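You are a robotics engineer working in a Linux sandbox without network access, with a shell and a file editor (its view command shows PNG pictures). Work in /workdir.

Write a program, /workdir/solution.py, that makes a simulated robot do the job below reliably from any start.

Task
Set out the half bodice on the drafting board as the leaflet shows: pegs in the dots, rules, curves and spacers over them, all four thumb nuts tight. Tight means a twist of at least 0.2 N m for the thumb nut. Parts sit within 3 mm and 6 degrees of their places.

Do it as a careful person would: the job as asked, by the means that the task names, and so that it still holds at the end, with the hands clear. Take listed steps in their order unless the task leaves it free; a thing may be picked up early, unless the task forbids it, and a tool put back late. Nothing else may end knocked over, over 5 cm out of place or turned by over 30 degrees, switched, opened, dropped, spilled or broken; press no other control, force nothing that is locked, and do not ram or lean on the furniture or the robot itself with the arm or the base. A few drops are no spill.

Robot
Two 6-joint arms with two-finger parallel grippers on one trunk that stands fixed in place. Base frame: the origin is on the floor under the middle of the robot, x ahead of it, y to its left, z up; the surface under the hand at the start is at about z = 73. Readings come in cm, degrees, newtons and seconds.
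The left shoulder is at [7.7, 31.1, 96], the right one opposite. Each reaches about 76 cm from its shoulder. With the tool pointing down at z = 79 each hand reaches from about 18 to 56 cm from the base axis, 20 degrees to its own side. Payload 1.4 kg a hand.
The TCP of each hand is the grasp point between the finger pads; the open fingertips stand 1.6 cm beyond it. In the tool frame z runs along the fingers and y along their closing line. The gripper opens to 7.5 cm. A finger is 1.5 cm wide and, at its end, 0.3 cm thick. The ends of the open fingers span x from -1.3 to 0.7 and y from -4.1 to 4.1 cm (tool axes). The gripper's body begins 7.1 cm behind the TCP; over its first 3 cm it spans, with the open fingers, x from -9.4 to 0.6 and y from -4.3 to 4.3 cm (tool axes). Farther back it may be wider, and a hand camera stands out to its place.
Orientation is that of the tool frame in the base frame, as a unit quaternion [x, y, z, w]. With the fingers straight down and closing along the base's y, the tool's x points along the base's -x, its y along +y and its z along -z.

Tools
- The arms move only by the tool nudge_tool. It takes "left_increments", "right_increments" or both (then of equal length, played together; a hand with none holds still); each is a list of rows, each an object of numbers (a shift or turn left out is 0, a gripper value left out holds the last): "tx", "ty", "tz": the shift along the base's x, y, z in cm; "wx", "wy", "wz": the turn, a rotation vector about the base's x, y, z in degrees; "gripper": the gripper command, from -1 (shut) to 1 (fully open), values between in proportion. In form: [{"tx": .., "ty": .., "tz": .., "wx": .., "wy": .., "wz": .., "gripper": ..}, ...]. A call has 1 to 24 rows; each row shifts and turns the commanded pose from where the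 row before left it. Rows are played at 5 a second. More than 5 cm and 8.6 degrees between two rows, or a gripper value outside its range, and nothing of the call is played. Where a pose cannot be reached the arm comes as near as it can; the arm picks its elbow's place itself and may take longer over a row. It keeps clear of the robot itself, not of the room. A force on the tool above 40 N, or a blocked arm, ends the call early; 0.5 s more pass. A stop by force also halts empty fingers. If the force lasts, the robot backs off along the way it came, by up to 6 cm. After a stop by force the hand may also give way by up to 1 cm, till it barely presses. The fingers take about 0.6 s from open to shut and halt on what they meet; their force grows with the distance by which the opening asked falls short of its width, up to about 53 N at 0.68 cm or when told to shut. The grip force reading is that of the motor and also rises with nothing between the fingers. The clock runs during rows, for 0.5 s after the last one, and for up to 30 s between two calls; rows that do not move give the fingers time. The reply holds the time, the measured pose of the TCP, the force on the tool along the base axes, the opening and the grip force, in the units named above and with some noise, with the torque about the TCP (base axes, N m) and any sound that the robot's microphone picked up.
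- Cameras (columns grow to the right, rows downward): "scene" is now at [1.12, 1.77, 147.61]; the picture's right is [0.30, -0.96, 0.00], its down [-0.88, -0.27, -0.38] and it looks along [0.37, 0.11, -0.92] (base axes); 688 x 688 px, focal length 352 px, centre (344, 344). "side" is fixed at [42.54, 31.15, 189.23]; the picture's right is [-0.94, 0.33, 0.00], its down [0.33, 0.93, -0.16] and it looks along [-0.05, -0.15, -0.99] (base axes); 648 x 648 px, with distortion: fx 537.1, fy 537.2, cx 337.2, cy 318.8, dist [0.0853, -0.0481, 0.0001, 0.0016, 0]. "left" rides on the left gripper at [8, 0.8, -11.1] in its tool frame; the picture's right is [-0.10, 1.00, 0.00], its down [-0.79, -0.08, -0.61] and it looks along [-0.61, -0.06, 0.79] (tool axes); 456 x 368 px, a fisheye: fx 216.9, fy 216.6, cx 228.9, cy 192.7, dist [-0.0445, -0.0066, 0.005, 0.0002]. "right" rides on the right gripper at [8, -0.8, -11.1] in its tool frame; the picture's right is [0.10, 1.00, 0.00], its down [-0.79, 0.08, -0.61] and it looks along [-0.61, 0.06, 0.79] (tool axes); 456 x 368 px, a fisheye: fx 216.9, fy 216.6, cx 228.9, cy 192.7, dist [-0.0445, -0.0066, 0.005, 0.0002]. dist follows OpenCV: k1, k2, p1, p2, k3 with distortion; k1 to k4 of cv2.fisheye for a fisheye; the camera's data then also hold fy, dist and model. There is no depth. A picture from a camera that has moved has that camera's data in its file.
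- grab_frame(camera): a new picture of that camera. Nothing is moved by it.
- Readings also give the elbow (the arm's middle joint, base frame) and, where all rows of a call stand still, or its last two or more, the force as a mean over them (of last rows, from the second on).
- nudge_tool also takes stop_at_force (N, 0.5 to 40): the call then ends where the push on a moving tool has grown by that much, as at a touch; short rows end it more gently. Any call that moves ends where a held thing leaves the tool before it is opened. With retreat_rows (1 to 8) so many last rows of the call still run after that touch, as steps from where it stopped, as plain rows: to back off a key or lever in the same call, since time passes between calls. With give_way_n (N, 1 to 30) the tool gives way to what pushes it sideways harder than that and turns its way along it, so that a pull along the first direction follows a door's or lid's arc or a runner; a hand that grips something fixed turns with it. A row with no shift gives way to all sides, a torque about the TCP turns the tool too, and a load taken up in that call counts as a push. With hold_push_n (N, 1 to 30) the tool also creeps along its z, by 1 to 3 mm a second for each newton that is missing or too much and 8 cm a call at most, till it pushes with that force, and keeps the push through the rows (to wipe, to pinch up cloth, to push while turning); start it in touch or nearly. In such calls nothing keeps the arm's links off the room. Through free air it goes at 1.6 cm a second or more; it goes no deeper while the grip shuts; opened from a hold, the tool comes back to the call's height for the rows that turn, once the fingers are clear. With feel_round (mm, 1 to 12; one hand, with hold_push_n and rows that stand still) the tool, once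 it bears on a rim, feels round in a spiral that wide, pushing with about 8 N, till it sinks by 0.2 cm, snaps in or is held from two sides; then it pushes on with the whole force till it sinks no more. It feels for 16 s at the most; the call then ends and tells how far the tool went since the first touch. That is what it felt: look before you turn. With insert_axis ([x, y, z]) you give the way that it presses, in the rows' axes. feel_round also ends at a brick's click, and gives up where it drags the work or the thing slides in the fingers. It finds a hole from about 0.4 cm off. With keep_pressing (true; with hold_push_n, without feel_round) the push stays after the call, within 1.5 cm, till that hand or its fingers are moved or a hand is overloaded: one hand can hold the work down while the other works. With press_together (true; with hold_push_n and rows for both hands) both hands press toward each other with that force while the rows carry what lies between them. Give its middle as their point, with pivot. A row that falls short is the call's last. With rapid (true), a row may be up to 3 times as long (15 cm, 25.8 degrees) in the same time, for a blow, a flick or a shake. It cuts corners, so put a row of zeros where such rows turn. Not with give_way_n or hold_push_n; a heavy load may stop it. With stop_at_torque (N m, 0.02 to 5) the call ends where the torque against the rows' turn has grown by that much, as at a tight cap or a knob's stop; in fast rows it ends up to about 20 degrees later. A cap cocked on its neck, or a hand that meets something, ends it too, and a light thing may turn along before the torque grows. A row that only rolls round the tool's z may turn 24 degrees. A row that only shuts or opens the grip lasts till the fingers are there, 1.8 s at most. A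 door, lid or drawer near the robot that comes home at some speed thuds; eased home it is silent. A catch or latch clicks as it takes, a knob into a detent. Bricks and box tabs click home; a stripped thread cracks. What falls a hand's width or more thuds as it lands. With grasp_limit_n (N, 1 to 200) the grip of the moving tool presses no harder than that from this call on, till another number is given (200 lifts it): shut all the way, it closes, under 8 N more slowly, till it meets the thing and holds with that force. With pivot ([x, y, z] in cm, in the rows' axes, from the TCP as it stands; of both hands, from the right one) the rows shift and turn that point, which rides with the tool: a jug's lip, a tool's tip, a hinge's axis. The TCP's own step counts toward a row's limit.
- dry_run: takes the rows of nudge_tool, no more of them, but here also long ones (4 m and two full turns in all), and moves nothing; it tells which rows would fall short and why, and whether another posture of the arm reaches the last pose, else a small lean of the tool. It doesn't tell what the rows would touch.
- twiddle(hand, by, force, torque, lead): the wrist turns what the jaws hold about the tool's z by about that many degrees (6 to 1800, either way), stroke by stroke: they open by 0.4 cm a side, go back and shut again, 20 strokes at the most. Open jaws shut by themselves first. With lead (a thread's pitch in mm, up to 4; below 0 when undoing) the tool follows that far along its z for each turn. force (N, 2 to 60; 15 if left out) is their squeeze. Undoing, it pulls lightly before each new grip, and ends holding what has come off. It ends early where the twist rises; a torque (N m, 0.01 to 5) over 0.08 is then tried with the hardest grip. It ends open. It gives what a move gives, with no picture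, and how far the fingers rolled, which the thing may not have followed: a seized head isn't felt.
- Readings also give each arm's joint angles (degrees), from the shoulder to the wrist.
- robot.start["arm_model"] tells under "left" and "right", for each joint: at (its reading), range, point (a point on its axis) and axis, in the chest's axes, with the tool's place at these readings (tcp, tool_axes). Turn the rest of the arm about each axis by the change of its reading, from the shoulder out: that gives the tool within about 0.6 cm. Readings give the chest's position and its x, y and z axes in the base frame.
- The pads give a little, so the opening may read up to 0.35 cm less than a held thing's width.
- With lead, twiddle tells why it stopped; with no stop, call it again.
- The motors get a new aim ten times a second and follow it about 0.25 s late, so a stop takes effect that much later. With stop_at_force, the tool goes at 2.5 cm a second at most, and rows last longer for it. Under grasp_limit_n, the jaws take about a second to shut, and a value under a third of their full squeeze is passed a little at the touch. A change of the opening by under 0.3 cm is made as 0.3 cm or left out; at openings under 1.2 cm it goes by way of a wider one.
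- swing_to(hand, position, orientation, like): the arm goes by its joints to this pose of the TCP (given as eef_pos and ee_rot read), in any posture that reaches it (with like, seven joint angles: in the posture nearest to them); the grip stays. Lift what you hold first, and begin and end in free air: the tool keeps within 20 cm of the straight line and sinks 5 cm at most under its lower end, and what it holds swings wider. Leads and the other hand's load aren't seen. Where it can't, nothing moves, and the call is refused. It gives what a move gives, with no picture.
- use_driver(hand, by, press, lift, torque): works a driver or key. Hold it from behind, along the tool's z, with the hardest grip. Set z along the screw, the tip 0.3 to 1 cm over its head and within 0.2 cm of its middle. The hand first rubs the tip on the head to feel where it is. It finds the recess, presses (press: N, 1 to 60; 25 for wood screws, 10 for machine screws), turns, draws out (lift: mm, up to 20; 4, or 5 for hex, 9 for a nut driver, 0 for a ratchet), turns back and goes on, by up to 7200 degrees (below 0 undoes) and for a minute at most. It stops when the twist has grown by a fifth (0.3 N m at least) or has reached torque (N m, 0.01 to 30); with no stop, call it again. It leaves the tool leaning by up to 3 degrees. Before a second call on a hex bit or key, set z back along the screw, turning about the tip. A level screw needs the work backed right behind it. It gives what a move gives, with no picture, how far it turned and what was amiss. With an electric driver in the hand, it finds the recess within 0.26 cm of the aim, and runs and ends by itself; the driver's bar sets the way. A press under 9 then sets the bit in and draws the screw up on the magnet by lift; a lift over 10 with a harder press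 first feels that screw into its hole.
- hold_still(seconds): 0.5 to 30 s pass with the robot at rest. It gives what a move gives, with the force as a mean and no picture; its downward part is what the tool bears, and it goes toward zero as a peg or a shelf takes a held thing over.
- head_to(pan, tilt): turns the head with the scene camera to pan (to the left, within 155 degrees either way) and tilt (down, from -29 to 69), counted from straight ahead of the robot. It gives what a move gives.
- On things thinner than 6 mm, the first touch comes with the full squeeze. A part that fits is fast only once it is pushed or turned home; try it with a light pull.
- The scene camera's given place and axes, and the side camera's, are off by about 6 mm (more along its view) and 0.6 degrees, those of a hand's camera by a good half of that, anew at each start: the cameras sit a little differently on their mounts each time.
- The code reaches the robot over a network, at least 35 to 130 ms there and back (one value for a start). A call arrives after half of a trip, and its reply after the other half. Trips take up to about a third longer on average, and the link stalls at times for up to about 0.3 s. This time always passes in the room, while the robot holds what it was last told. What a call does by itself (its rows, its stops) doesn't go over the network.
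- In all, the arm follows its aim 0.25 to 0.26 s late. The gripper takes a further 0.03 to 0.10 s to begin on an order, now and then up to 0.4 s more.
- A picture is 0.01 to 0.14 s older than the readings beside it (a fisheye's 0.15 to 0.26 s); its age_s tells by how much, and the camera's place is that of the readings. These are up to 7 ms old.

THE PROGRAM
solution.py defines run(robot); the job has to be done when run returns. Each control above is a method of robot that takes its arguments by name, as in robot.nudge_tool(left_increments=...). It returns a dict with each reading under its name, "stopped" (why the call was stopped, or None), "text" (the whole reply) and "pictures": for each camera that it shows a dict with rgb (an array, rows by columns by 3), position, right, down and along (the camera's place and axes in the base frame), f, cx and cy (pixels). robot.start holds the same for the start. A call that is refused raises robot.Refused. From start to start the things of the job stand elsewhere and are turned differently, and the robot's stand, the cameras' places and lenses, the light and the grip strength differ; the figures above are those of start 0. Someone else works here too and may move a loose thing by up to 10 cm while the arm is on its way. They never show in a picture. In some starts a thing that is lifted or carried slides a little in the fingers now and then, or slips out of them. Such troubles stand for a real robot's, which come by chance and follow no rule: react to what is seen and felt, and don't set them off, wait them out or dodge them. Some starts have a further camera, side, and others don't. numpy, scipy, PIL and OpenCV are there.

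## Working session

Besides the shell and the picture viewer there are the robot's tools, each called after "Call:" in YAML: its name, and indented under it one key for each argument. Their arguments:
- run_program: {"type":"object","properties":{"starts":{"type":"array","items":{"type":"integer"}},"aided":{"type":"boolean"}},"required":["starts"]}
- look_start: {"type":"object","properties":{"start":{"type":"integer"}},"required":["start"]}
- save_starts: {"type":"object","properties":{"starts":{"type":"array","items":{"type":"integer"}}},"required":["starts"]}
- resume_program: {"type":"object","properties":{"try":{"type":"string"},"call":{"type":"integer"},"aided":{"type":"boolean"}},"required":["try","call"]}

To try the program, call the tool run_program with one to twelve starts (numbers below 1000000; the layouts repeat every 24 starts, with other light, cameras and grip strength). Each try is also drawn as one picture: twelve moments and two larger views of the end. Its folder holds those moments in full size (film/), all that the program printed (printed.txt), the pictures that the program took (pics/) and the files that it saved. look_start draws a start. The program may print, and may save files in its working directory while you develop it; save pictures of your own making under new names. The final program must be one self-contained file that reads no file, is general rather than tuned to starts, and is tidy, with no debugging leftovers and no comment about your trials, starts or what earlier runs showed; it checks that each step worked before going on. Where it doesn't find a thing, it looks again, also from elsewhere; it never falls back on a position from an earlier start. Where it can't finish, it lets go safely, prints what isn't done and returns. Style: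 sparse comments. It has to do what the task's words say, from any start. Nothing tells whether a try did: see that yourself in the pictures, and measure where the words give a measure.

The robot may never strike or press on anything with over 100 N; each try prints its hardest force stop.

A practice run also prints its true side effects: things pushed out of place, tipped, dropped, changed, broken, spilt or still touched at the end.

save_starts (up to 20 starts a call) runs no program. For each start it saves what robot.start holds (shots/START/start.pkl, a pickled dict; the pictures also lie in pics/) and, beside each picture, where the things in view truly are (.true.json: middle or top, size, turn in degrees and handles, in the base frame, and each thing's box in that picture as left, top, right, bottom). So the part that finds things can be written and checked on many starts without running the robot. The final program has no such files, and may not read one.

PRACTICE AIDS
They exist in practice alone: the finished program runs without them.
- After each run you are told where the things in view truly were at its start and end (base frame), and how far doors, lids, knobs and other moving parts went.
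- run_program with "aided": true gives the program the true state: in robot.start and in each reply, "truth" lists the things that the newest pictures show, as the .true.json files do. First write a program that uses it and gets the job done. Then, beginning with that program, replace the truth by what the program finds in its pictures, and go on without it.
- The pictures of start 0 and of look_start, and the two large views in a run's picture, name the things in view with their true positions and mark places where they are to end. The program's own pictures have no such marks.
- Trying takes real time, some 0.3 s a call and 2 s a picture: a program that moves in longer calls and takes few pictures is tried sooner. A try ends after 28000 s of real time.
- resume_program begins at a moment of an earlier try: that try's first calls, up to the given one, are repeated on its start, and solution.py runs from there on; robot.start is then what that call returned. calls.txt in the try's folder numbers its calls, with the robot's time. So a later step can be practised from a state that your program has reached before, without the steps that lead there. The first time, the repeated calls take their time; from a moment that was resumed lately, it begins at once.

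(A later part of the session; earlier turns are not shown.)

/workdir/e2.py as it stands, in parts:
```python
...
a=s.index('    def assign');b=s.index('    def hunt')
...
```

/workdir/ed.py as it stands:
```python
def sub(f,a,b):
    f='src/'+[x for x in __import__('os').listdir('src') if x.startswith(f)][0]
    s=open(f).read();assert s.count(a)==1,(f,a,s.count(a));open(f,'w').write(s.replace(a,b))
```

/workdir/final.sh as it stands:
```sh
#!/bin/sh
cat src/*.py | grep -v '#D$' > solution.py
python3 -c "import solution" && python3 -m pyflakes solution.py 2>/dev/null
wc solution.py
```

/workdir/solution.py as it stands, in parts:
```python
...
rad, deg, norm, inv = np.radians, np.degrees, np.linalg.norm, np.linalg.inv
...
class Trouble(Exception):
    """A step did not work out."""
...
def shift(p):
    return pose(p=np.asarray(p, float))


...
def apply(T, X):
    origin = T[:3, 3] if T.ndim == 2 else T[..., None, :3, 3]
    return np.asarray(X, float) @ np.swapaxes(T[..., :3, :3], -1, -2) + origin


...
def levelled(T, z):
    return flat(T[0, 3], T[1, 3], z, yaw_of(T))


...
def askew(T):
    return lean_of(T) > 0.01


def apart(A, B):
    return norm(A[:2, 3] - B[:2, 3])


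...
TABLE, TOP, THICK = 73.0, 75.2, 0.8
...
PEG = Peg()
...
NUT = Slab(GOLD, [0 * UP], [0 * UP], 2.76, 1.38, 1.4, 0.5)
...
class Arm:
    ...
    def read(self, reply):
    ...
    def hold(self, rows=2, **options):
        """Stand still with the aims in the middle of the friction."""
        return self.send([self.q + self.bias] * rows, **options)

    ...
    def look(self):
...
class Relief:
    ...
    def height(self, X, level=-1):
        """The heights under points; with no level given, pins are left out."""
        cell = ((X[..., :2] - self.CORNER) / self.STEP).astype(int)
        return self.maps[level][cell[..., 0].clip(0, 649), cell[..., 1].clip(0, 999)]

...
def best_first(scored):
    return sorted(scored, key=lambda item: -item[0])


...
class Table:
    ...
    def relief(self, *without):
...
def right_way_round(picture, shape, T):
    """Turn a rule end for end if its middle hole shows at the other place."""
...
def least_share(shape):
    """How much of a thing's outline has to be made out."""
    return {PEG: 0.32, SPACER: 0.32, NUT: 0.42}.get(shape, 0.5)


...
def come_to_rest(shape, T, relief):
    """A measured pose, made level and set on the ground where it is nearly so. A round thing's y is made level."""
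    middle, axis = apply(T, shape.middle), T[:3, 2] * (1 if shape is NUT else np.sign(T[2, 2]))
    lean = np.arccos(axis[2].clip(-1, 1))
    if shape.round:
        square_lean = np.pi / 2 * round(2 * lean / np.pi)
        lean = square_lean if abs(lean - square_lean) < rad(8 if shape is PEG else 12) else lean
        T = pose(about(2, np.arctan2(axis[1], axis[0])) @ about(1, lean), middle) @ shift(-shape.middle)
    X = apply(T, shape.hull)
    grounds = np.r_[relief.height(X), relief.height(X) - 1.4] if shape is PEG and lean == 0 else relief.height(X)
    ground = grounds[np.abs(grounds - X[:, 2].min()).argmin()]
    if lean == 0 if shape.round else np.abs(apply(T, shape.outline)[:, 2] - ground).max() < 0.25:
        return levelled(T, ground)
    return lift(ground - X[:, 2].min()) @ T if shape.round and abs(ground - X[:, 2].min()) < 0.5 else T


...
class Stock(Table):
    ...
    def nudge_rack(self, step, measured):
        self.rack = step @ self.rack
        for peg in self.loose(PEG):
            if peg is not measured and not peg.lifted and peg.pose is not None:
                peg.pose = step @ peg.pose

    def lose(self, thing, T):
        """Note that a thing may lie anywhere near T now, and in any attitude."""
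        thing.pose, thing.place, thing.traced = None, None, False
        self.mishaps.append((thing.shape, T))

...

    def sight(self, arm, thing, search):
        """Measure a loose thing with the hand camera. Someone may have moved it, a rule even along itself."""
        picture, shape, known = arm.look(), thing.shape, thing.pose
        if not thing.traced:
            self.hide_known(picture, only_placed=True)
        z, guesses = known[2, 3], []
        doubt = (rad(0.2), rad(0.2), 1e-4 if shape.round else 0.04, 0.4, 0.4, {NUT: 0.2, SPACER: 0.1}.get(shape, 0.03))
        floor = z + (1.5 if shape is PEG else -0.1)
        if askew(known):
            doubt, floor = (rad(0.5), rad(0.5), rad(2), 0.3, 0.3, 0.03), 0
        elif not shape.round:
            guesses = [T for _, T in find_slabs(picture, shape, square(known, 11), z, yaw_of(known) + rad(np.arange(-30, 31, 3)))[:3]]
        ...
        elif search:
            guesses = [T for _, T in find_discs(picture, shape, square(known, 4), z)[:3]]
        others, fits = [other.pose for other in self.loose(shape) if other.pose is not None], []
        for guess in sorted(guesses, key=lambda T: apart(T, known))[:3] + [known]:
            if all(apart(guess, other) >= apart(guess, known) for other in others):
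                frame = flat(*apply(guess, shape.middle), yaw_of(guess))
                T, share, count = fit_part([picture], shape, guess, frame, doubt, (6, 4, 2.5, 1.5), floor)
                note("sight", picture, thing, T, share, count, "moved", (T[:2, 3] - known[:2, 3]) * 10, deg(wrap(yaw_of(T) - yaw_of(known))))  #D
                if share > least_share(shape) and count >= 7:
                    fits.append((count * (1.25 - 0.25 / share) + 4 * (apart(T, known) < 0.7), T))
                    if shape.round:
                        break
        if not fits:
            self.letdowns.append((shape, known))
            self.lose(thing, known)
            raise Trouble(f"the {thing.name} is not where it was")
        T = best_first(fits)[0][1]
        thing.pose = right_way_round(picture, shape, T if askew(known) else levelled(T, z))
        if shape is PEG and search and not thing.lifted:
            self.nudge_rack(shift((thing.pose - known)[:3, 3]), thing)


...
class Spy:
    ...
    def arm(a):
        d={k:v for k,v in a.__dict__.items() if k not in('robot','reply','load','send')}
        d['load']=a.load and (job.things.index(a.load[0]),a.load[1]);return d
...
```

View /workdir/v/b.png

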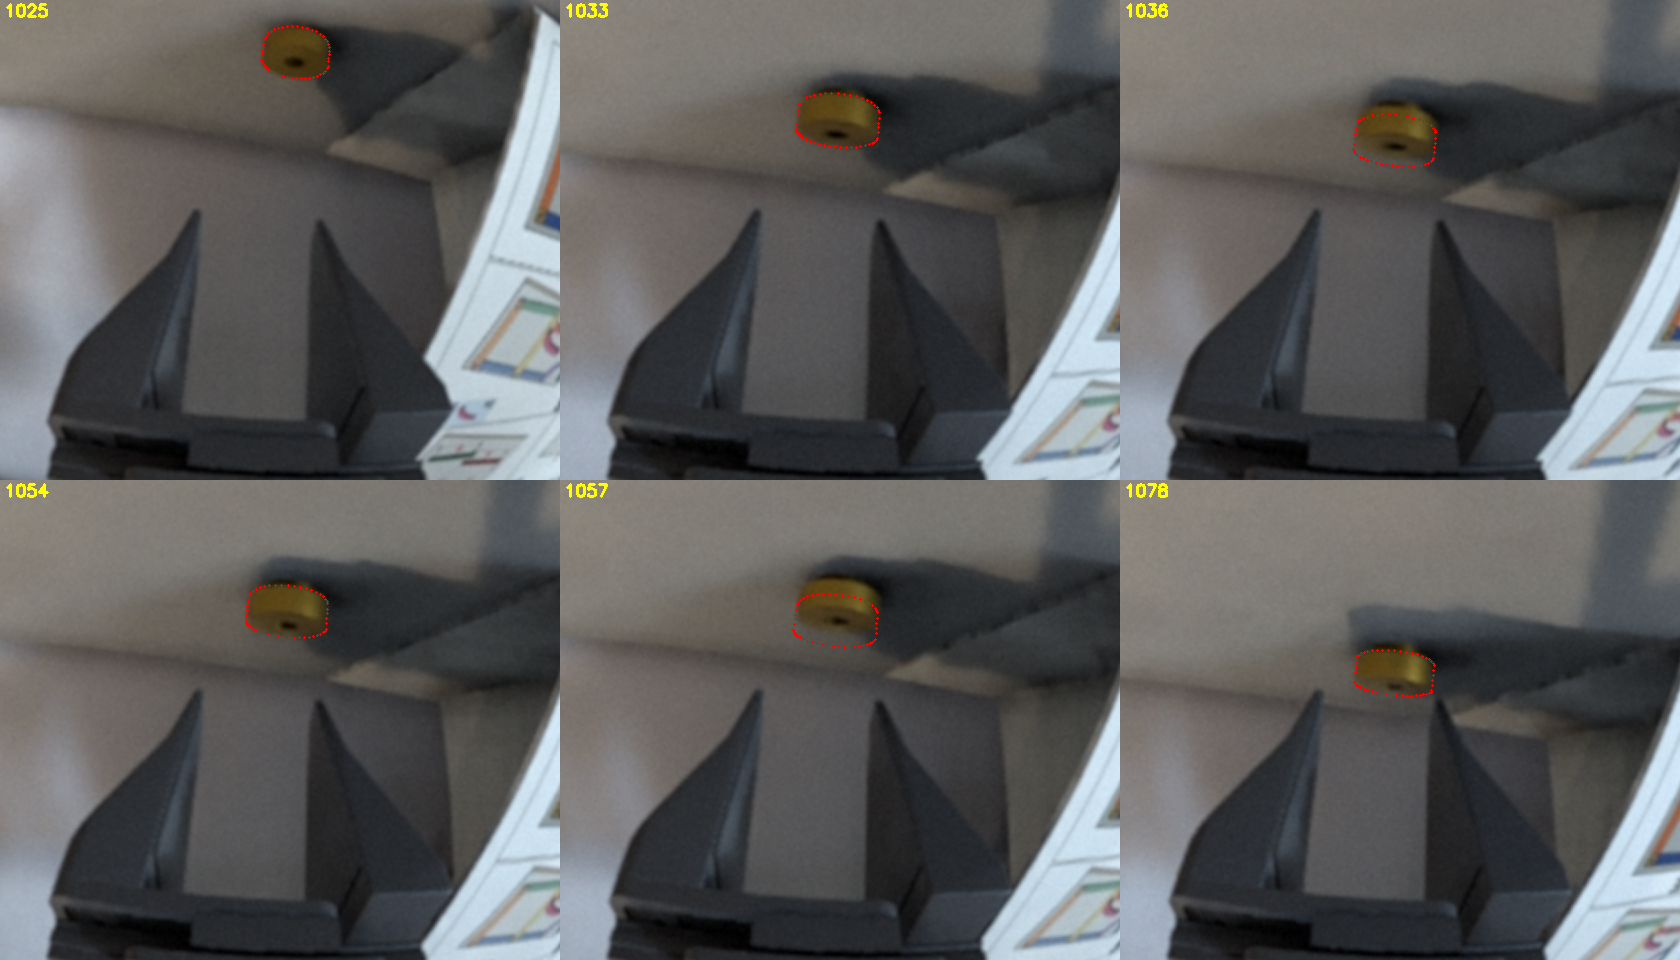

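View /workdir/v/a.png

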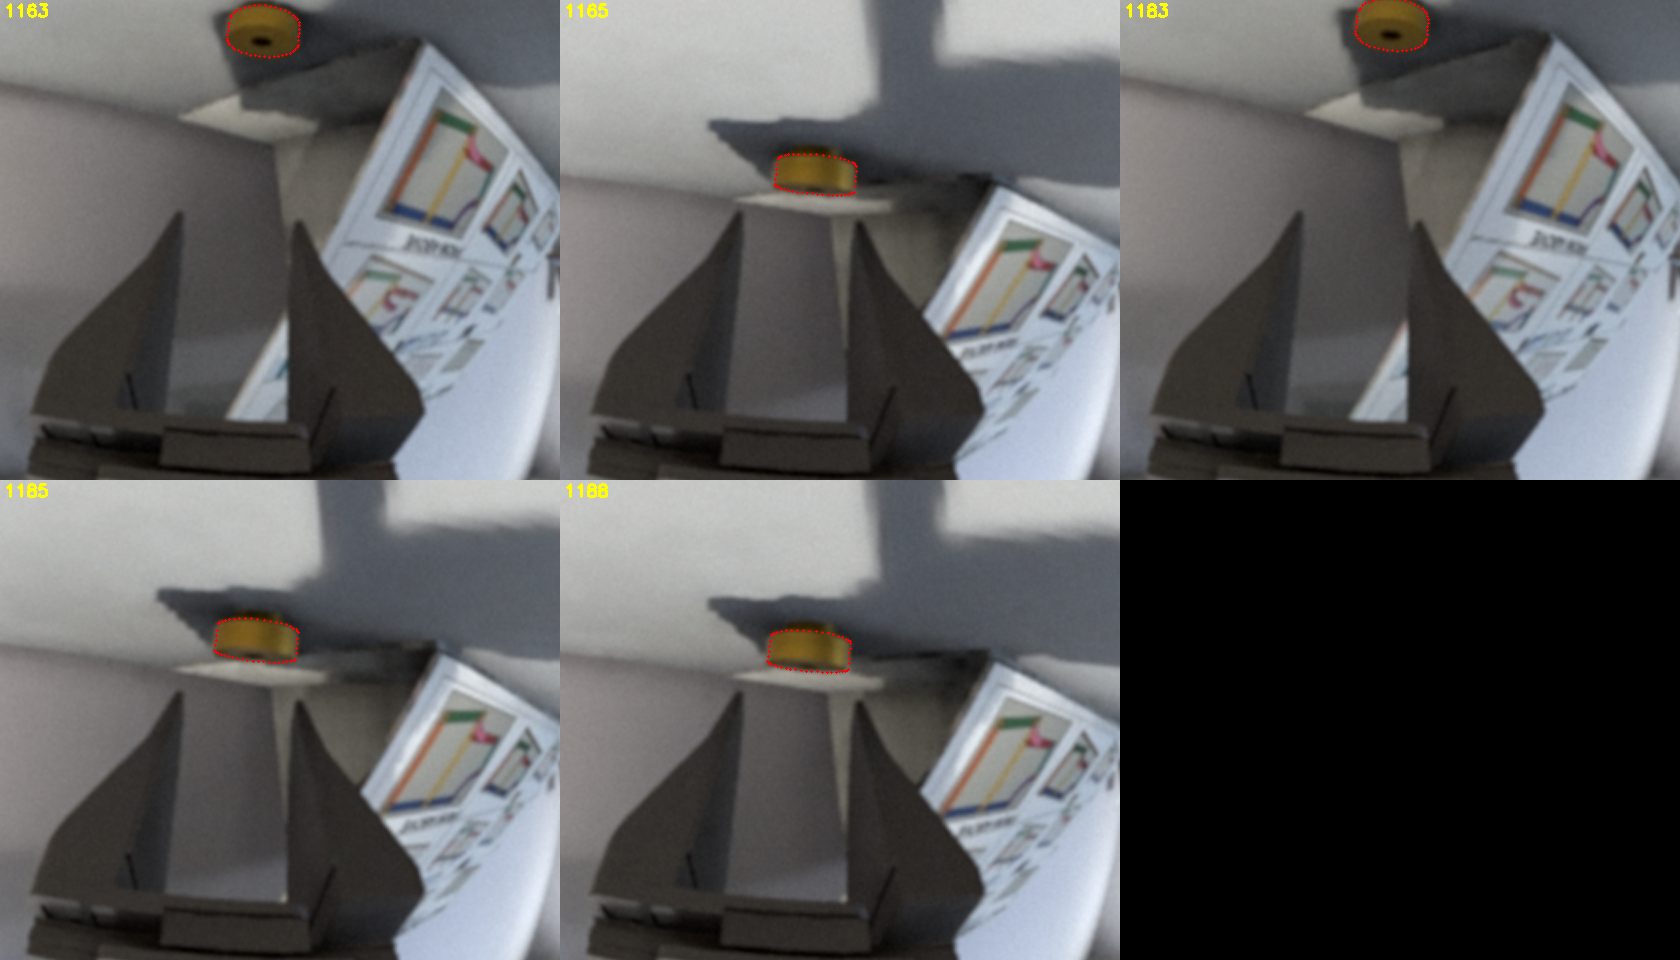

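```bash
cd /workdir && grep -n -B5 -A14 "TROUBLE" runs/044_start107/notes.txt | cut -c1-240; echo ======; grep -n -B12 -A10 "TROUBLE" runs/044_start103/notes.txt | cut -c1-240 | head -70
```

```text
233-c479 t827 w555 PLAN the spacer at the shoulder point left seat 5.85 tilt 28.00 28.00 0.00 0.00 [-28.  67.  55.  27.   0.   1.] [ 30.   8. 150.  10.  24.  66.]
234-c482 t834 w557 sight #482 spacer 0.95 56 moved [ 1.02 -1.6 ] -0.00
235-c484 t837 w559 sight #484 spacer 0.18 12 moved [-9.06  9.58] -0.00
236-c484 t837 w559 sight #484 spacer 0.13 9 moved [29.94 30.26] 0.00
237-c484 t837 w559 sight #484 spacer 0.06 4 moved [ 0.95 -0.67] 0.00
238:c484 t837 w559 TROUBLE the spacer is not where it was
239-c484 t837 w559 CHECKPOINT
240-c495 t854 w567 round #489 
241-c495 t854 w567 round #492 
242-c495 t854 w567 round #495 
243-c495 t854 w567 CHECKPOINT
244-c495 t854 w569 discs [(0.57, array([61.72,  6.37, 73.4 ]), 0), (0.56, array([63.3 ,  0.93, 73.4 ]), 0), (0.18, array([55.01, -0.9 , 73.4 ]), 0), (0.16, array([49.72, -7.95, 73.89]), 26), (0.16, array([53.61, -0.79, 74.13]), 55), (0.14, 
245-c495 t854 w569 FOUND spacer [61.72  6.37 73.4 ] 73.00 lean 0.00 yaw 0.00
246-c495 t854 w569 TRUTH spacer [([61.8, 6.8, 73.4], 89.0, 0), ([39.1, 41.0, 75.6], 96.0, 0)]
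247-c495 t854 w569 FOUND spacer [63.3   0.93 73.4 ] 73.00 lean 0.00 yaw 0.00
248-c495 t854 w569 TRUTH spacer [([61.8, 6.8, 73.4], 89.0, 0), ([39.1, 41.0, 75.6], 96.0, 0)]
249-c498 t864 w574 follow [(np.float64(0.9871244635193133), 230)] [np.float64(0.011571103817582001)]
250-c498 t864 w576 stock [('orange', array([37.26, 69.83, 73.  ])), ('yellow', array([39.84, 55.88, 73.  ])), ('purple', array([ 26.91, -17.8 ,  73.  ])), ('pink', array([ 42.91, -18.41,  73.  ])), ('teal', array([ 53.63, -29.02,  73.  ])),
251-c498 t864 w577 PLAN the spacer at the shoulder point left seat 7.38 tilt 35.00 35.00 0.00 0.00 [-25.  66.  59.  18.  -9. -14.] [ 35.   8. 152.   8.  32.  71.]
252-c502 t879 w582 sight #502 spacer 0.88 52 moved [2.13 1.52] 0.00
253-c504 t881 w584 sight #504 spacer 0.82 55 moved [-0.16 -1.34] -0.00
254-c505 t883 w584 land [0.89 0.95 2.85]
255-c508 t888 w586 grip spacer over -0.10 off [0.23 1.28 0.08] width 2.04
256-c513 t898 w593 held #513 spacer 1.00 46 [1] moved [ 2.67 -0.03 -0.79] [-0.03 -0.55  0.  ]
257-c513 t898 w593 board #513  0.47 50 moved None
258:c513 t898 w593 TROUBLE the board is not where it was
259-c513 t898 w593 CHECKPOINT
260-c515 t903 w596 follow [(np.float64(0.9871244635193133), 230)] [np.float64(0.012362992387244186)]
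261-c518 t909 w601 held #518 spacer 0.70 32 [0] moved [-0.73  0.03 -0.2 ] [ 0.01 -1.39 -0.  ]
262-c520 t913 w604 down 0.08 [1.86 0.82] [ 0.1  -0.22  0.02] [1.8, 0.3, 3.5]
263-c521 t914 w606 down 0.03 [5.94 0.27] [ 0.09 -1.16 -0.  ] [0.3, 1.9, 5.9]
264-c526 t928 w614 follow [(np.float64(0.9914893617021276), 233)] [np.float64(0.011172170234064043)]
265-c526 t928 w617 stock [('orange', array([37.25, 69.83, 73.  ])), ('yellow', array([39.84, 55.88, 73.  ])), ('purple', array([ 26.91, -17.79,  73.  ])), ('pink', array([ 42.91, -18.41,  73.  ])), ('teal', array([ 53.63, -29.02,  73.  ])),
266-c526 t928 w617 PLAN the spacer at the shoulder point left seat 0.85 tilt 0.00 0.00 0.00 0.00 [-33.  60.  62.  55.  -1. -45.] [ 20.  21. 132.  26.  -1.  -1.]
267-c530 t941 w622 sight #530 spacer 0.79 46 moved [-0.06  0.31] -0.00
268-c532 t943 w623 sight #532 spacer 0.81 47 moved [-0.41  0.29] -0.00
269-c535 t946 w625 sight #535 spacer 0.79 46 moved [0.83 0.1 ] 0.00
270-c536 t948 w626 land [-1.46  0.61 -1.54]
271-c539 t952 w635 grip spacer over -0.11 off [-0.66 -0.23 -0.3 ] width 2.07
272-c543 t960 w640 held #543 spacer 0.62 26 [0] moved [ 1.55 -0.15 -0.18] [-0.01 -0.19 -0.  ]
======
291-c559 t972 w648 round #559 
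292-c559 t972 w648 CHECKPOINT
293-c559 t972 w649 fits [(0.79, 382, 15), (0.84, 406, 12), (0.81, 392, 15), (0.79, 384, 14), (0.83, 403, 12), (0.79, 384, 16), (0.59, 284, 18), (0.69, 333, 6), (0.81, 392, 15)]
294-c559 t972 w649 FOUND orange [35.13 22.23 75.58] 75.19 lean 12.18 yaw 21.43
295-c559 t972 w649 TRUTH orange [([35.1, 22.2, 75.6], 112.0, 0)]
296-c569 t996 w660 round #562 
297-c569 t996 w660 round #565 
298-c569 t996 w660 round #569 
299-c569 t996 w660 CHECKPOINT
300-c569 t996 w661 fits [(0.75, 363, 13), (0.84, 407, 14), (0.86, 416, 13), (0.79, 381, 12), (0.83, 403, 15), (0.87, 422, 13), (0.75, 366, 16), (0.72, 348, 7), (0.85, 412, 14)]
301-c569 t996 w661 FOUND orange [35.12 22.26 75.6 ] 75.21 lean 13.28 yaw 21.52
302-c569 t996 w661 TRUTH orange [([35.1, 22.2, 75.6], 112.0, 0)]
303:c569 t996 w662 TROUBLE nothing for the orange part is in sight and in reach
304-c569 t996 w662 CHECKPOINT
305-c573 t1007 w666 follow [(np.float64(0.9464285714285714), 212)] [np.float64(0.01661591278330525)]
306-c573 t1007 w669 stock [('orange', array([35.2 , 22.3 , 75.21])), ('yellow', array([35.07, 55.65, 73.  ])), ('purple', array([ 24.06, -16.12,  73.  ])), ('pink', array([ 62.88, -22.03,  73.  ])), ('teal', array([ 47.92, -20.18,  73.  ]))
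307-c584 t1036 w681 round #577 
308-c584 t1036 w681 round #580 
309-c584 t1036 w681 round #584 
310-c584 t1036 w681 CHECKPOINT
311-c584 t1036 w682 fits [(0.14, 66, 11), (0.89, 431, 12), (0.92, 445, 10), (0.45, 216, 19), (0.89, 431, 12), (0.92, 445, 10), (0.48, 229, 12), (0.75, 358, 8), (0.92, 446, 10)]
312-c584 t1036 w682 FOUND orange [35.18 22.25 75.59] 75.20 lean 10.65 yaw 21.49
313-c584 t1036 w682 TRUTH orange [([35.1, 22.2, 75.6], 112.0, 0)]
--
633-c1051 t2007 w2733 back [0.05 0.05 0.55] 2.67
634-c1052 t2012 w2767 cw 595.79 [0.06 0.06 0.48] 2.67 [6.6, 2.8, 0.5] [0.1, 0.03, 0.09]
635-c1053 t2018 w2777 back [0.06 0.06 0.53] 2.57
636-c1054 t2023 w2812 cw 793.15 [0.05 0.02 0.49] 2.57 [4.0, 2.3, 0.3] [0.15, -0.21, 0.09]
637-c1055 t2029 w2821 back [0.02 0.05 0.57] 2.67
638-c1056 t2035 w2852 cw 990.94 [0.05 0.03 0.48] 2.67 [5.0, 0.9, 0.6] [0.13, -0.31, 0.09]
639-c1057 t2040 w2862 back [0.02 0.05 0.6 ] 2.57
640-c1058 t2045 w2890 cw 1188.63 [0.06 0.01 0.5 ] 2.57 [5.2, 1.1, -0.1] [0.18, -0.04, 0.1]
641-c1059 t2050 w2900 back [0.05 0.09 0.52] 2.67
642-c1060 t2055 w2926 cw 1385.76 [0.05 0.01 0.47] 2.67 [5.2, 1.5, 0.2] [0.15, -0.26, 0.1]
643-c1061 t2056 w2931 SHORT 0 20 ["left hand out of reach, approached as far as the arm can: row 1 (row 1: the arm can't take that pose from this posture; short by 0.0 cm and 3.0 degrees)", "left joints allow a turn about the tool's z of: [
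644-c1063 t2059 w2938 SHORT 0 26 ['left hand out of reach, approached as far as the arm can: row 2 (row 2: joint 6 at its end (1 is at the shoulder); short by 0.1 cm and 3.0 degrees)', "left joints allow a turn about the tool's z of: [240.0
645:c1063 t2059 w2938 TROUBLE the hand could not swing round the nut
646-c1063 t2059 w2938 CHECKPOINT
647-c1069 t2070 w2947 follow [(np.float64(1.0), 123)] [np.float64(0.10521627093489527)]
648-c1069 t2070 w2948 stock [('nut', array([60.38, -3.8 , 73.  ]))]
649-c1069 t2070 w2948 strokes left 0.00 180.00 [[29.0, 28.0, 114.0, 40.0, 0.0, -86.0], [14.0, 29.0, 113.0, 40.0, 0.0, 79.0]]
650-c1072 t2081 w2958 back [0.06 0.01 0.49] 2.67
651-c1073 t2084 w2982 cw 1564.54 [0.05 0.06 0.37] 2.67 [3.4, 1.5, -2.7] [0.16, -0.27, 0.12]
652-c1074 t2089 w2991 back [0.06 0.04 0.49] 2.67
653-c1075 t2095 w3023 cw 1743.31 [0.05 0.05 0.41] 2.67 [5.3, 1.6, -0.2] [0.11, -0.13, 0.1]
654-c1076 t2100 w3033 back [0.04 0.05 0.46] 2.64
655-c1078 t2108 w3085 cw 1921.04 [0.05 0.03 0.39] 2.64 [5.3, 2.9, 1.0] [0.04, -0.09, 0.13]
```

```bash
cd /workdir && grep -n "PLAN the peg" runs/044_start106/notes.txt | cut -c1-200; awk '/PLAN the peg at the chest/,/PLAN the peg at the shoulder/' runs/044_start106/notes.txt | grep -v " aim " | cut -c1-230 | head -90
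```

```text
11:c117 t276 w142 PLAN the peg at the neck point left seat 1.47 tilt 0.00 0.00 0.00 0.00 [  9.  61.  63.  56.  -1. -90.] [-8. 51. 81. 48. -1. -4.]
29:c152 t337 w182 PLAN the peg at the chest point left seat 5.30 tilt -20.00 -20.00 0.00 0.00 [ 10.  59.  72.  45.  18. -99.] [-17.  59.  72.  55.  18. -71.]
125:c298 t523 w324 PLAN the peg at the shoulder point left seat 4.86 tilt -20.00 -20.00 0.00 0.00 [   5.   57.   75.   42.   18. -104.] [ -1.  36. 119.  45.  -2.   3.]
151:c349 t596 w374 PLAN the peg at the mid point left seat 4.16 tilt 0.00 0.00 0.00 0.00 [  -5.   62.   61.   57.   -1. -104.] [-29.  22. 135.  24.  -1.  15.]
169:c384 t650 w409 PLAN the peg at the arm point left seat 2.76 tilt 0.00 0.00 0.00 0.00 [ -10.   63.   59.   58.   -1. -109.] [-47.  30. 119.  30.  -0.   8.]
c152 t337 w182 PLAN the peg at the chest point left seat 5.30 tilt -20.00 -20.00 0.00 0.00 [ 10.  59.  72.  45.  18. -99.] [-17.  59.  72.  55.  18. -71.]
c156 t346 w185 sight #156 peg 0.88 22 moved [ 0.6  -2.57] 0.00
c158 t348 w187 sight #158 peg 0.72 18 moved [-0.48  3.19] 0.00
c161 t351 w188 sight #161 peg 0.92 23 moved [ 0.43 -0.3 ] -0.00
c162 t354 w189 land [ 0.08  0.74 -0.31]
c165 t358 w192 grip peg over -0.14 off [ 0.56  0.31 -0.49] width 0.65
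c173 t370 w202 held #173 peg 1.00 0 slide -1.33 lean 1.61 [-0.06 -1.33]
c173 t370 w202 TRUTH peg [([45.8, 24.2, 76.0], -18.0, 0), ([44.8, 9.0, 82.5], 37.0, 1), ([55.7, 25.5, 75.8], 85.0, 0), ([55.4, 21.5, 75.8], 85.0, 0), ([55.0, 17.5, 75.8], 85.0, 0)]
c173 t370 w202 board #173  0.92 274 moved [-0.64 -0.91  1.01]
c175 t373 w204 board #175  0.81 179 moved [-0.78 -0.85 -0.14]
c181 t381 w211 board #181  0.80 189 moved [-1.65 -0.6  -0.01]
c191 t396 w222 board #191  0.78 174 moved [-1.33 -0.78  0.02]
c193 t399 w224 dip 0.09 0.09 [-0.93 -0.25] [-6.9, 2.4, 5.4]
c194 t399 w224 MISSED peg
c194 t399 w224 TRUTH peg [([45.8, 24.2, 76.0], -18.0, 0), ([44.9, 8.8, 77.5], 37.0, 2), ([55.7, 25.5, 75.8], 85.0, 0), ([55.4, 21.5, 75.8], 85.0, 0), ([55.0, 17.5, 75.8], 85.0, 0)]
c199 t405 w229 held #199 peg 1.00 0 slide -0.27 lean -0.26 [-0.27 -0.11]
c199 t405 w229 TRUTH peg [([45.8, 24.2, 76.0], -18.0, 0), ([44.8, 8.9, 79.8], 37.0, 2), ([55.7, 25.5, 75.8], 85.0, 0), ([55.4, 21.5, 75.8], 85.0, 0), ([55.0, 17.5, 75.8], 85.0, 0)]
c199 t405 w229 board #199  0.90 234 moved [-0.92 -0.41 -0.04]
c201 t407 w231 board #201  0.79 180 moved [-0.55 -0.37  0.01]
c204 t411 w233 board #204  0.80 179 moved [-1.22 -0.25  0.16]
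c206 t414 w236 dip 0.09 0.09 [ 0.47 -0.16] [-4.3, 2.0, 4.3]
c207 t414 w236 MISSED peg
c207 t414 w236 TRUTH peg [([45.8, 24.2, 76.0], -18.0, 0), ([45.0, 8.8, 77.5], 38.0, 2), ([55.7, 25.5, 75.8], 85.0, 0), ([55.4, 21.5, 75.8], 85.0, 0), ([55.0, 17.5, 75.8], 85.0, 0)]
c212 t420 w241 held #212 peg 1.00 0 slide -0.69 lean 0.40 [-0.69  0.43]
c212 t420 w241 TRUTH peg [([45.8, 24.2, 76.0], -18.0, 0), ([44.8, 9.0, 80.0], 38.0, 2), ([55.7, 25.5, 75.8], 85.0, 0), ([55.4, 21.5, 75.8], 85.0, 0), ([55.0, 17.5, 75.8], 85.0, 0)]
c212 t420 w241 board #212  0.91 239 moved [-1.14 -0.7   0.  ]
c214 t422 w243 board #214  0.79 173 moved [-1.12 -0.68 -0.1 ]
c216 t424 w245 board #216  0.82 181 moved [-1.43 -0.88  0.28]
c218 t427 w247 dip 0.09 0.09 [-0.06 -0.95] [-4.9, 1.0, 4.5]
c219 t427 w247 MISSED peg
c219 t427 w247 TRUTH peg [([45.8, 24.2, 76.0], -18.0, 0), ([44.9, 8.6, 77.5], 38.0, 3), ([55.7, 25.5, 75.8], 85.0, 0), ([55.4, 21.5, 75.8], 85.0, 0), ([55.0, 17.5, 75.8], 85.0, 0)]
c224 t433 w252 held #224 peg 1.00 0 slide -0.23 lean -0.46 [-0.23  0.89]
c224 t433 w252 TRUTH peg [([45.8, 24.2, 76.0], -18.0, 0), ([45.0, 8.6, 80.0], 38.0, 3), ([55.7, 25.5, 75.8], 85.0, 0), ([55.4, 21.5, 75.8], 85.0, 0), ([55.0, 17.5, 75.8], 85.0, 0)]
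c224 t433 w252 board #224  0.90 235 moved [-1.07 -0.84  0.11]
c226 t435 w254 board #226  0.79 184 moved [-0.96 -1.1   0.19]
c229 t439 w257 dip 0.11 0.11 [0.29 0.68] [-6.7, 2.2, 4.1]
c230 t439 w258 MISSED peg
c230 t439 w258 TRUTH peg [([45.8, 24.2, 76.0], -18.0, 0), ([45.0, 8.8, 77.5], 38.0, 3), ([55.7, 25.5, 75.8], 85.0, 0), ([55.4, 21.5, 75.8], 85.0, 0), ([55.0, 17.5, 75.8], 85.0, 0)]
c235 t445 w263 held #235 peg 1.00 0 slide 0.61 lean -1.51 [0.61 1.41]
c235 t445 w263 TRUTH peg [([45.8, 24.2, 76.0], -18.0, 0), ([44.8, 8.9, 79.9], 38.0, 4), ([55.7, 25.5, 75.8], 85.0, 0), ([55.4, 21.5, 75.8], 85.0, 0), ([55.0, 17.5, 75.8], 85.0, 0)]
c235 t445 w263 board #235  0.91 238 moved [-1.19 -0.69 -0.01]
c237 t447 w264 board #237  0.79 177 moved [-1.27 -1.   -0.28]
c245 t459 w273 board #245  0.81 192 moved [-1.74 -0.65 -0.45]
c249 t465 w276 board #249  0.78 186 moved [-2.4  -0.66 -0.19]
c252 t469 w280 dip 0.02 0.02 [ 0.68 -0.53] [-1.4, 0.0, 3.5]
c253 t469 w280 MISSED peg
c253 t469 w280 TRUTH peg [([45.8, 24.2, 76.0], -18.0, 0), ([44.9, 8.8, 77.5], 39.0, 3), ([55.7, 25.5, 75.8], 85.0, 0), ([55.4, 21.5, 75.8], 85.0, 0), ([55.0, 17.5, 75.8], 85.0, 0)]
c258 t475 w285 held #258 peg 1.00 0 slide -0.46 lean -0.31 [-0.46  0.18]
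c258 t475 w285 TRUTH peg [([45.8, 24.2, 76.0], -18.0, 0), ([44.7, 8.8, 79.9], 39.0, 3), ([55.7, 25.5, 75.8], 85.0, 0), ([55.4, 21.5, 75.8], 85.0, 0), ([55.0, 17.5, 75.8], 85.0, 0)]
c258 t475 w285 board #258  0.93 243 moved [-0.69 -0.43 -0.05]
c260 t477 w287 board #260  0.82 187 moved [-0.99 -0.62  0.25]
c263 t482 w290 dip 0.14 0.14 [-1.44  0.41] [-6.6, 2.0, 4.8]
c264 t482 w291 MISSED peg
c264 t482 w291 TRUTH peg [([45.8, 24.2, 76.0], -18.0, 0), ([44.8, 8.8, 77.5], 39.0, 3), ([55.7, 25.5, 75.8], 85.0, 0), ([55.4, 21.5, 75.8], 85.0, 0), ([55.0, 17.5, 75.8], 85.0, 0)]
c269 t487 w296 held #269 peg 1.00 0 slide 0.26 lean -1.11 [0.26 1.22]
c269 t487 w296 TRUTH peg [([45.8, 24.2, 76.0], -18.0, 0), ([44.6, 9.0, 80.0], 39.0, 3), ([55.7, 25.5, 75.8], 85.0, 0), ([55.4, 21.5, 75.8], 85.0, 0), ([55.0, 17.5, 75.8], 85.0, 0)]
c269 t487 w296 board #269  0.90 241 moved [-1.14 -0.98  0.25]
c271 t489 w298 board #271  0.79 179 moved [-1.03 -1.19  0.28]
c277 t498 w304 board #277  0.82 184 moved [-1.58 -0.73  0.04]
c280 t502 w307 dip 0.05 0.05 [-1.22 -3.02] [-6.4, 1.5, 4.2]
c281 t502 w308 MISSED peg
c281 t502 w308 TRUTH peg [([45.8, 24.2, 76.0], -18.0, 0), ([44.8, 8.5, 77.5], 39.0, 3), ([55.7, 25.5, 75.8], 85.0, 0), ([55.4, 21.5, 75.8], 85.0, 0), ([55.0, 17.5, 75.8], 85.0, 0)]
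c286 t508 w313 held #286 peg 1.00 0 slide 0.69 lean -1.69 [1.17 0.69]
c286 t508 w313 TRUTH peg [([45.8, 24.2, 76.0], -18.0, 0), ([44.8, 8.5, 79.8], 39.0, 3), ([55.7, 25.5, 75.8], 85.0, 0), ([55.4, 21.5, 75.8], 85.0, 0), ([55.0, 17.5, 75.8], 85.0, 0)]
c286 t508 w313 board #286  0.89 231 moved [-1.21 -0.55 -0.13]
c288 t510 w315 board #288  0.78 186 moved [-1.04 -0.79  0.19]
c291 t514 w317 board #291  0.80 190 moved [-1.36 -0.84  0.2 ]
c293 t517 w320 dip 0.74 0.74 [3.77 1.5 ] [-4.4, 1.9, 2.6]
c294 t519 w321 down 0.04 [ 2.08 -1.26] [-0.23 -0.03  0.13] [3.1, 1.5, 5.1]
c298 t523 w324 confirm #298 peg 1.00 25 True [ 0.08 -0.25  0.45] [-0.12 -0.12  0.  ]
c298 t523 w324 TRUTH peg [([45.8, 24.2, 76.0], -18.0, 0), ([45.0, 8.9, 76.0], 40.0, 0), ([55.7, 25.5, 75.8], 85.0, 0), ([55.4, 21.5, 75.8], 85.0, 0), ([55.0, 17.5, 75.8], 85.0, 0)]
c298 t523 w324 CHECKPOINT
c298 t523 w324 PLAN the peg at the shoulder point left seat 4.86 tilt -20.00 -20.00 0.00 0.00 [   5.   57.   75.   42.   18. -104.] [ -1.  36. 119.  45.  -2.   3.]
```

```bash
cd /workdir && sed -n 255,292p runs/044_start103/notes.txt | cut -c1-240; sed -n 313,335p runs/044_start103/notes.txt | cut -c1-240; python3 vn.py 044_start107 482 484 513 -k 2 -n 3
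```

```text
c495 t834 w577 TRUTH spacer [([37.0, 42.3, 75.6], 20.0, 0), ([26.8, 29.6, 76.4], 154.0, 0)]
c495 t834 w577 CHECKPOINT
c495 t834 w578 PLAN the orange part left drag 21.42 tilt 35.00 35.00 0.00 0.00 [48. 57. 76. 13. -0. -3.] [ 47.  42. 108.  -3.  -1.  -4.]
c499 t842 w581 sight #499 orange 0.99 173 moved [-1.15  1.96] 0.02
c499 t842 w581 sight #499 orange 0.99 173 moved [-1.15  1.95] 0.02
c501 t845 w583 sight #501 orange 0.98 171 moved [-0.16  0.85] -0.14
c501 t845 w583 sight #501 orange 0.98 171 moved [0.  0.8] -0.12
c502 t847 w583 land [1.05 0.18 0.14]
c504 t849 w585 drag -0.07 [-5.   -7.48  0.  ] [ 2.59  1.85 -0.77]
c506 t856 w588 dragged [ 0.59  0.79 -0.7 ] [4.0, 5.6, -2.3]
c507 t858 w589 CHECKPOINT
c517 t879 w598 round #510 
c517 t879 w598 round #513 
c517 t879 w598 round #517 
c517 t879 w598 CHECKPOINT
c517 t879 w599 fits [(0.65, 316, 10), (0.4, 196, 0), (0.07, 33, 4), (0.65, 318, 10), (0.63, 309, 9), (0.42, 206, 2), (0.65, 317, 10), (0.4, 195, 0), (0.07, 32, 5)]
c517 t879 w599 FOUND orange [42.37 70.21 73.17] 72.78 lean 10.09 yaw 70.09
c517 t879 w599 TRUTH orange [([41.8, 70.0, 73.4], -20.0, 0)]
c528 t905 w610 round #520 
c528 t905 w610 round #524 
c528 t905 w610 round #528 
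c528 t905 w610 CHECKPOINT
c528 t905 w611 fits [(0.62, 325, 6), (0.6, 314, 7), (0.45, 232, 17), (0.64, 336, 5), (0.61, 321, 7), (0.3, 160, 2), (0.64, 335, 5), (0.61, 321, 7), (0.47, 243, 15)]
c528 t905 w611 FOUND orange [41.86 70.44 73.22] 72.82 lean 5.50 yaw 70.37
c528 t905 w611 TRUTH orange [([41.8, 70.0, 73.4], -20.0, 0)]
c528 t905 w611 PLAN the orange part left relay 16.19 tilt -20.28 -20.00 5.50 0.00 [  63.   78.   37.   69.   21. -101.] [-30.  49.  91.  58. -11.  34.]
c532 t916 w615 sight #532 orange 0.91 160 moved [ 1.76 -2.43] -0.33
c534 t919 w617 sight #534 orange 0.89 147 moved [-1.04  0.11] 0.15
c535 t921 w618 land [ 0.17  0.54 -0.26]
c538 t925 w620 grip orange over 0.36 off [2.4  2.11 4.02] width 2.54
c544 t943 w631 held #544 orange 0.93 77 [0] moved [ 0.68 -0.21 -0.17] [-0.03  0.62 -0.55]
c546 t947 w634 down 0.26 [ 0.12 -1.28] [-0.03  0.32 -0.08] [2.1, -1.9, 4.6]
c547 t948 w637 down 0.24 [ 0.6  -0.77] [ 0.09  0.15 -0.14] [1.8, -2.0, 5.7]
c549 t951 w639 CHECKPOINT
c559 t972 w648 round #552 
c559 t972 w648 round #555 
c559 t972 w648 round #559 
c559 t972 w648 CHECKPOINT
c584 t1036 w682 TRUTH orange [([35.1, 22.2, 75.6], 112.0, 0)]
c584 t1036 w683 PLAN the orange part left relay 6.52 tilt 0.05 0.00 10.65 0.00 [-25.  27. 126.  22.  -7.  41.] [-41.  49.  84.  48.   1.   2.]
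c588 t1046 w687 sight #588 orange 0.97 170 moved [0.23 1.48] -0.11
c590 t1048 w688 sight #590 orange 0.95 159 moved [ 0.4  -0.99] -0.10
c591 t1050 w689 land [-1.52  0.69 -1.01]
c594 t1054 w701 grip orange over 0.16 off [ 0.65 -0.21  1.72] width 2.54
c598 t1061 w706 held #598 orange 0.85 85 [0] moved [ 1.64 -0.63 -0.57] [-0.06  1.75  0.3 ]
c600 t1064 w709 down 0.44 [-0.42 -1.37] [-0.39  0.01  0.18] [1.0, -1.8, 4.4]
c601 t1066 w713 down 0.31 [-0.4  -1.42] [-0.36  0.01  0.18] [-3.2, 1.6, 6.5]
c603 t1069 w717 CHECKPOINT
c612 t1083 w723 round #606 
c612 t1083 w723 round #609 
c612 t1083 w723 round #612 
c612 t1083 w723 CHECKPOINT
c612 t1083 w725 fits [(0.56, 282, 2), (0.54, 273, 4), (0.67, 341, 4), (0.35, 176, 5), (0.48, 245, 2), (0.67, 340, 4), (0.19, 101, 1), (0.52, 262, 2), (0.67, 342, 4)]
c612 t1083 w725 FOUND orange [35.04  4.28 75.6 ] 75.20 lean 0.00 yaw 43.86
c612 t1083 w725 TRUTH orange [([35.1, 4.3, 75.6], 134.0, 0)]
c612 t1083 w725 PLAN the orange part left seat 0.79 tilt 0.00 0.00 0.00 0.00 [-41.  48.  87.  47.   1.   2.] [-40.  48.  85.  49.   1. -42.]
c615 t1089 w727 sight #615 orange 0.99 174 moved [-0.76 -0.93] -0.39
c615 t1089 w727 sight #615 orange 0.99 174 moved [-0.76 -0.93] -0.39
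c617 t1091 w729 sight #617 orange 0.97 165 moved [1.15 0.87] 0.19
c617 t1091 w729 sight #617 orange 0.97 165 moved [1.15 0.86] 0.19
c620 t1094 w731 sight #620 orange 0.99 173 moved [0.43 0.49] 0.17
```

View /workdir/v/a.png

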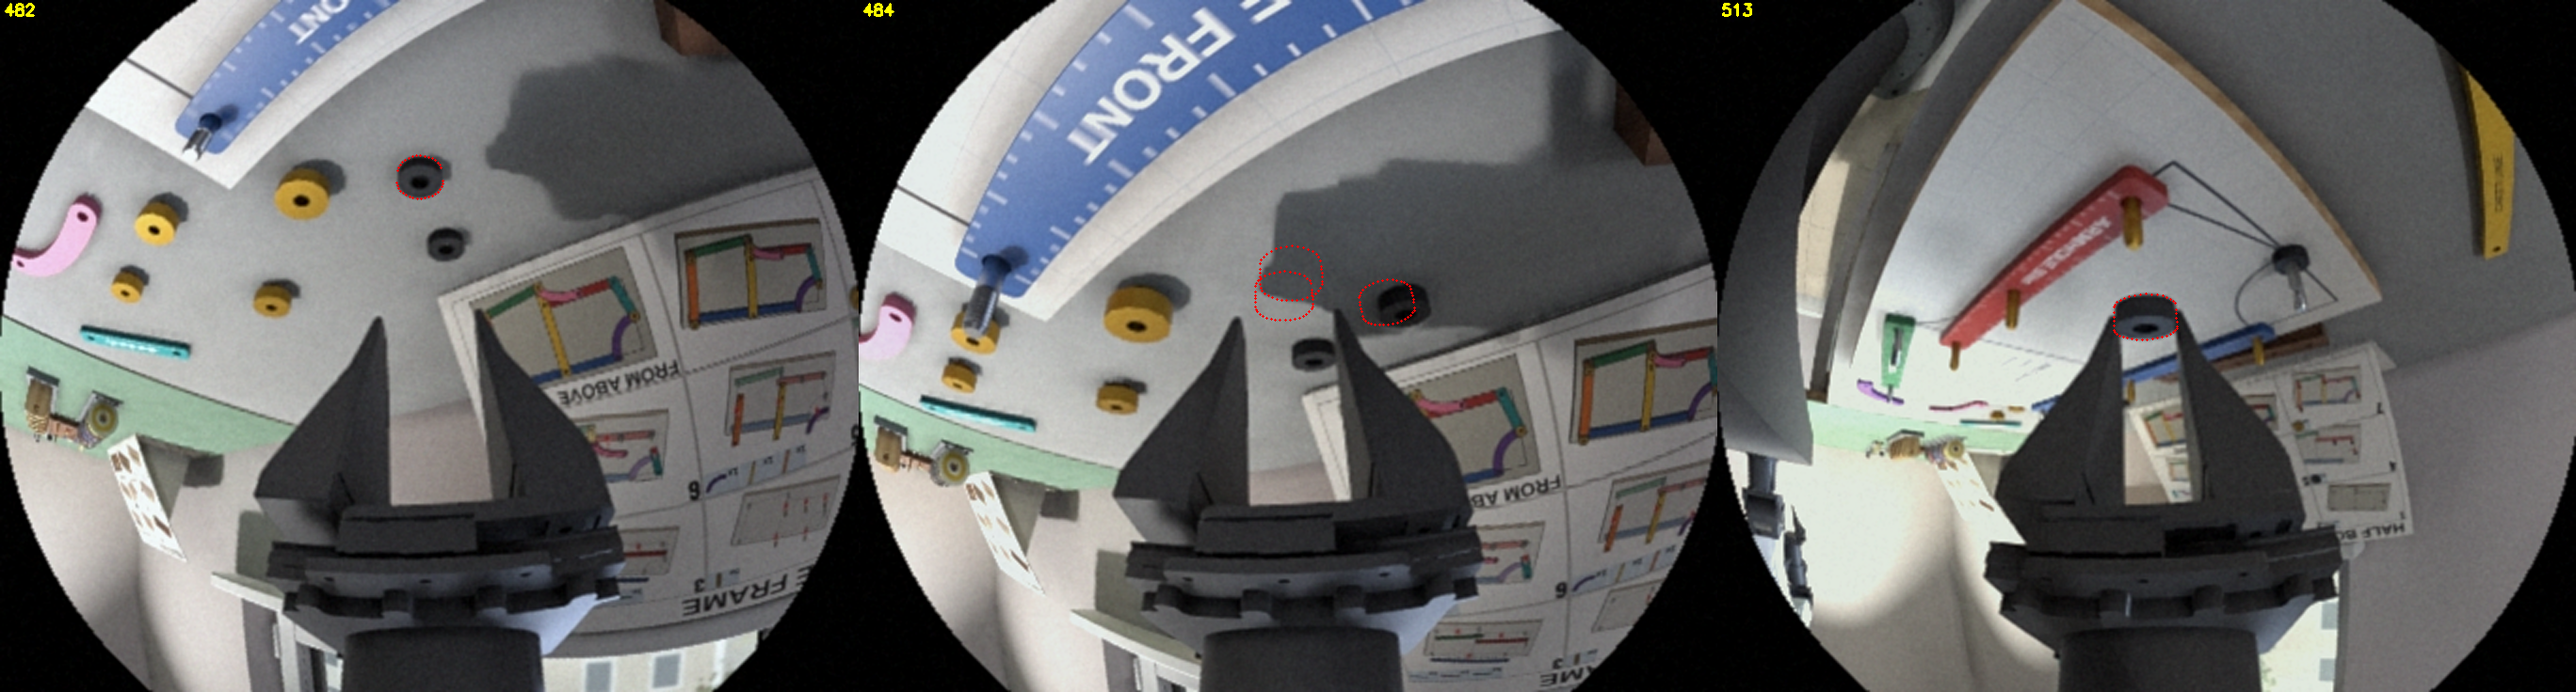

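```bash
cd /workdir && cat ed.py && python3 - <<'E'
from ed import sub
sub('h','''    if lean == 0 if shape.round else np.abs(apply(T, shape.outline)[:, 2] - ground).max() < 0.25:
        return levelled(T, ground)''','''    unpropped = np.ptp(relief.height(X, 0)) < 0.1 or np.abs(apply(T, shape.core)[:, 2] - ground - THICK / 2).max() < 0.25
    if lean == 0 if shape.round else unpropped and lean < rad(25):
        return levelled(T, ground)''')
sub('h','''    def sight(self, arm, thing, search):
        """Measure a loose thing with the hand camera. Someone may have moved it, a rule even along itself."""
        picture, shape, known = arm.look(), thing.shape, thing.pose
        if not thing.traced:''','''    def measure(self, picture, thing, search):
        """A loose thing's pose in a hand picture, or None. Someone may have moved it, a rule even along itself."""
        shape, known = thing.shape, thing.pose
        if not thing.traced:''')
sub('h','''                if share > least_share(shape) and count >= 7:
                    fits.append((count * (1.25 - 0.25 / share) + 4 * (apart(T, known) < 0.7), T))
                    if shape.round:
                        break
        if not fits:
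            self.letdowns.append((shape, known))
            self.lose(thing, known)
            raise Trouble(f"the {thing.name} is not where it was")
        T = best_first(fits)[0][1]
        thing.pose = right_way_round(picture, shape, T if askew(known) else levelled(T, z))
        if shape is PEG and search and not thing.lifted:
            self.nudge_rack(shift((thing.pose - known)[:3, 3]), thing)
''','''                if share > least_share(shape) * (1 if search or shape is not NUT else 0.8) and count >= 7:
                    fits.append((count * (1.25 - 0.25 / share) + 4 * (apart(T, known) < 0.7), T))
                    if shape.round:
                        break
        if not fits:
            return None
        T = best_first(fits)[0][1]
        return right_way_round(picture, shape, T if askew(known) else levelled(T, z))

    def sight(self, arm, thing, search):
        known, T = thing.pose, self.measure(arm.look(), thing, search)
        if T is None:
            arm.hold(4)
            T = self.measure(arm.look(), thing, search)
        if T is None:
            self.letdowns.append((thing.shape, known))
            self.lose(thing, known)
            raise Trouble(f"the {thing.name} is not where it was")
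        thing.pose = T
        if thing.shape is PEG and search and not thing.lifted:
            self.nudge_rack(shift((T - known)[:3, 3]), thing)
''')
E
grep -n "note\b\|note(\|checkpoint\|NOTES\|CLOCK\|truth_note" src/*.py | grep -v '#D$'; ./final.sh; python3 - <<'E'
import ast,builtins,re
src=open('/workdir/solution.py').read();t=ast.parse(src)
names={n.id for n in ast.walk(t) if isinstance(n,ast.Name) and isinstance(n.ctx,ast.Load)}
stores={n.id for n in ast.walk(t) if isinstance(n,ast.Name) and isinstance(n.ctx,ast.Store)}|{n.name for n in ast.walk(t) if isinstance(n,(ast.FunctionDef,ast.ClassDef))}|{a.arg for n in ast.walk(t) if isinstance(n,ast.arguments) for a in n.args+n.kwonlyargs+[x for x in (n.vararg,n.kwarg) if x]}|{n.name for n in ast.walk(t) if isinstance(n,ast.ExceptHandler)}
print('undefined',names-stores-set(dir(builtins)))
attrs={n.attr for n in ast.walk(t) if isinstance(n,ast.Attribute) and isinstance(n.ctx,ast.Load)}
print('unused',stores-names-attrs)
sattrs={n.attr for n in ast.walk(t) if isinstance(n,ast.Attribute) and isinstance(n.ctx,ast.Store)}
print('unused attrs',sattrs-attrs)
# unused locals per function
for f in ast.walk(t):
    if isinstance(f,ast.FunctionDef):
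        s={n.id for n in ast.walk(f) if isinstance(n,ast.Name) and isinstance(n.ctx,ast.Store)}|{a.arg for a in f.args.args}
        l={n.id for n in ast.walk(f) if isinstance(n,ast.Name) and isinstance(n.ctx,ast.Load)}
        u=s-l-{'_','self'}
        if u: print(f.name,u)
print(max(map(len,src.split('\n'))), sum(len(l)>130 for l in src.split('\n')))
E
```

```text
def sub(f,a,b):
    f='src/'+[x for x in __import__('os').listdir('src') if x.startswith(f)][0]
    s=open(f).read();assert s.count(a)==1,(f,a,s.count(a));open(f,'w').write(s.replace(a,b))
  2251  14428 111279 solution.py
undefined {'least_squares', 'cv2', 'gaussian_filter', 'np', 'Rotation'}
unused {None, '_'}
unused attrs set()
fallen_slabs {'relief'}
drag {'over'}
confirm {'T', 'count'}
147 10
```

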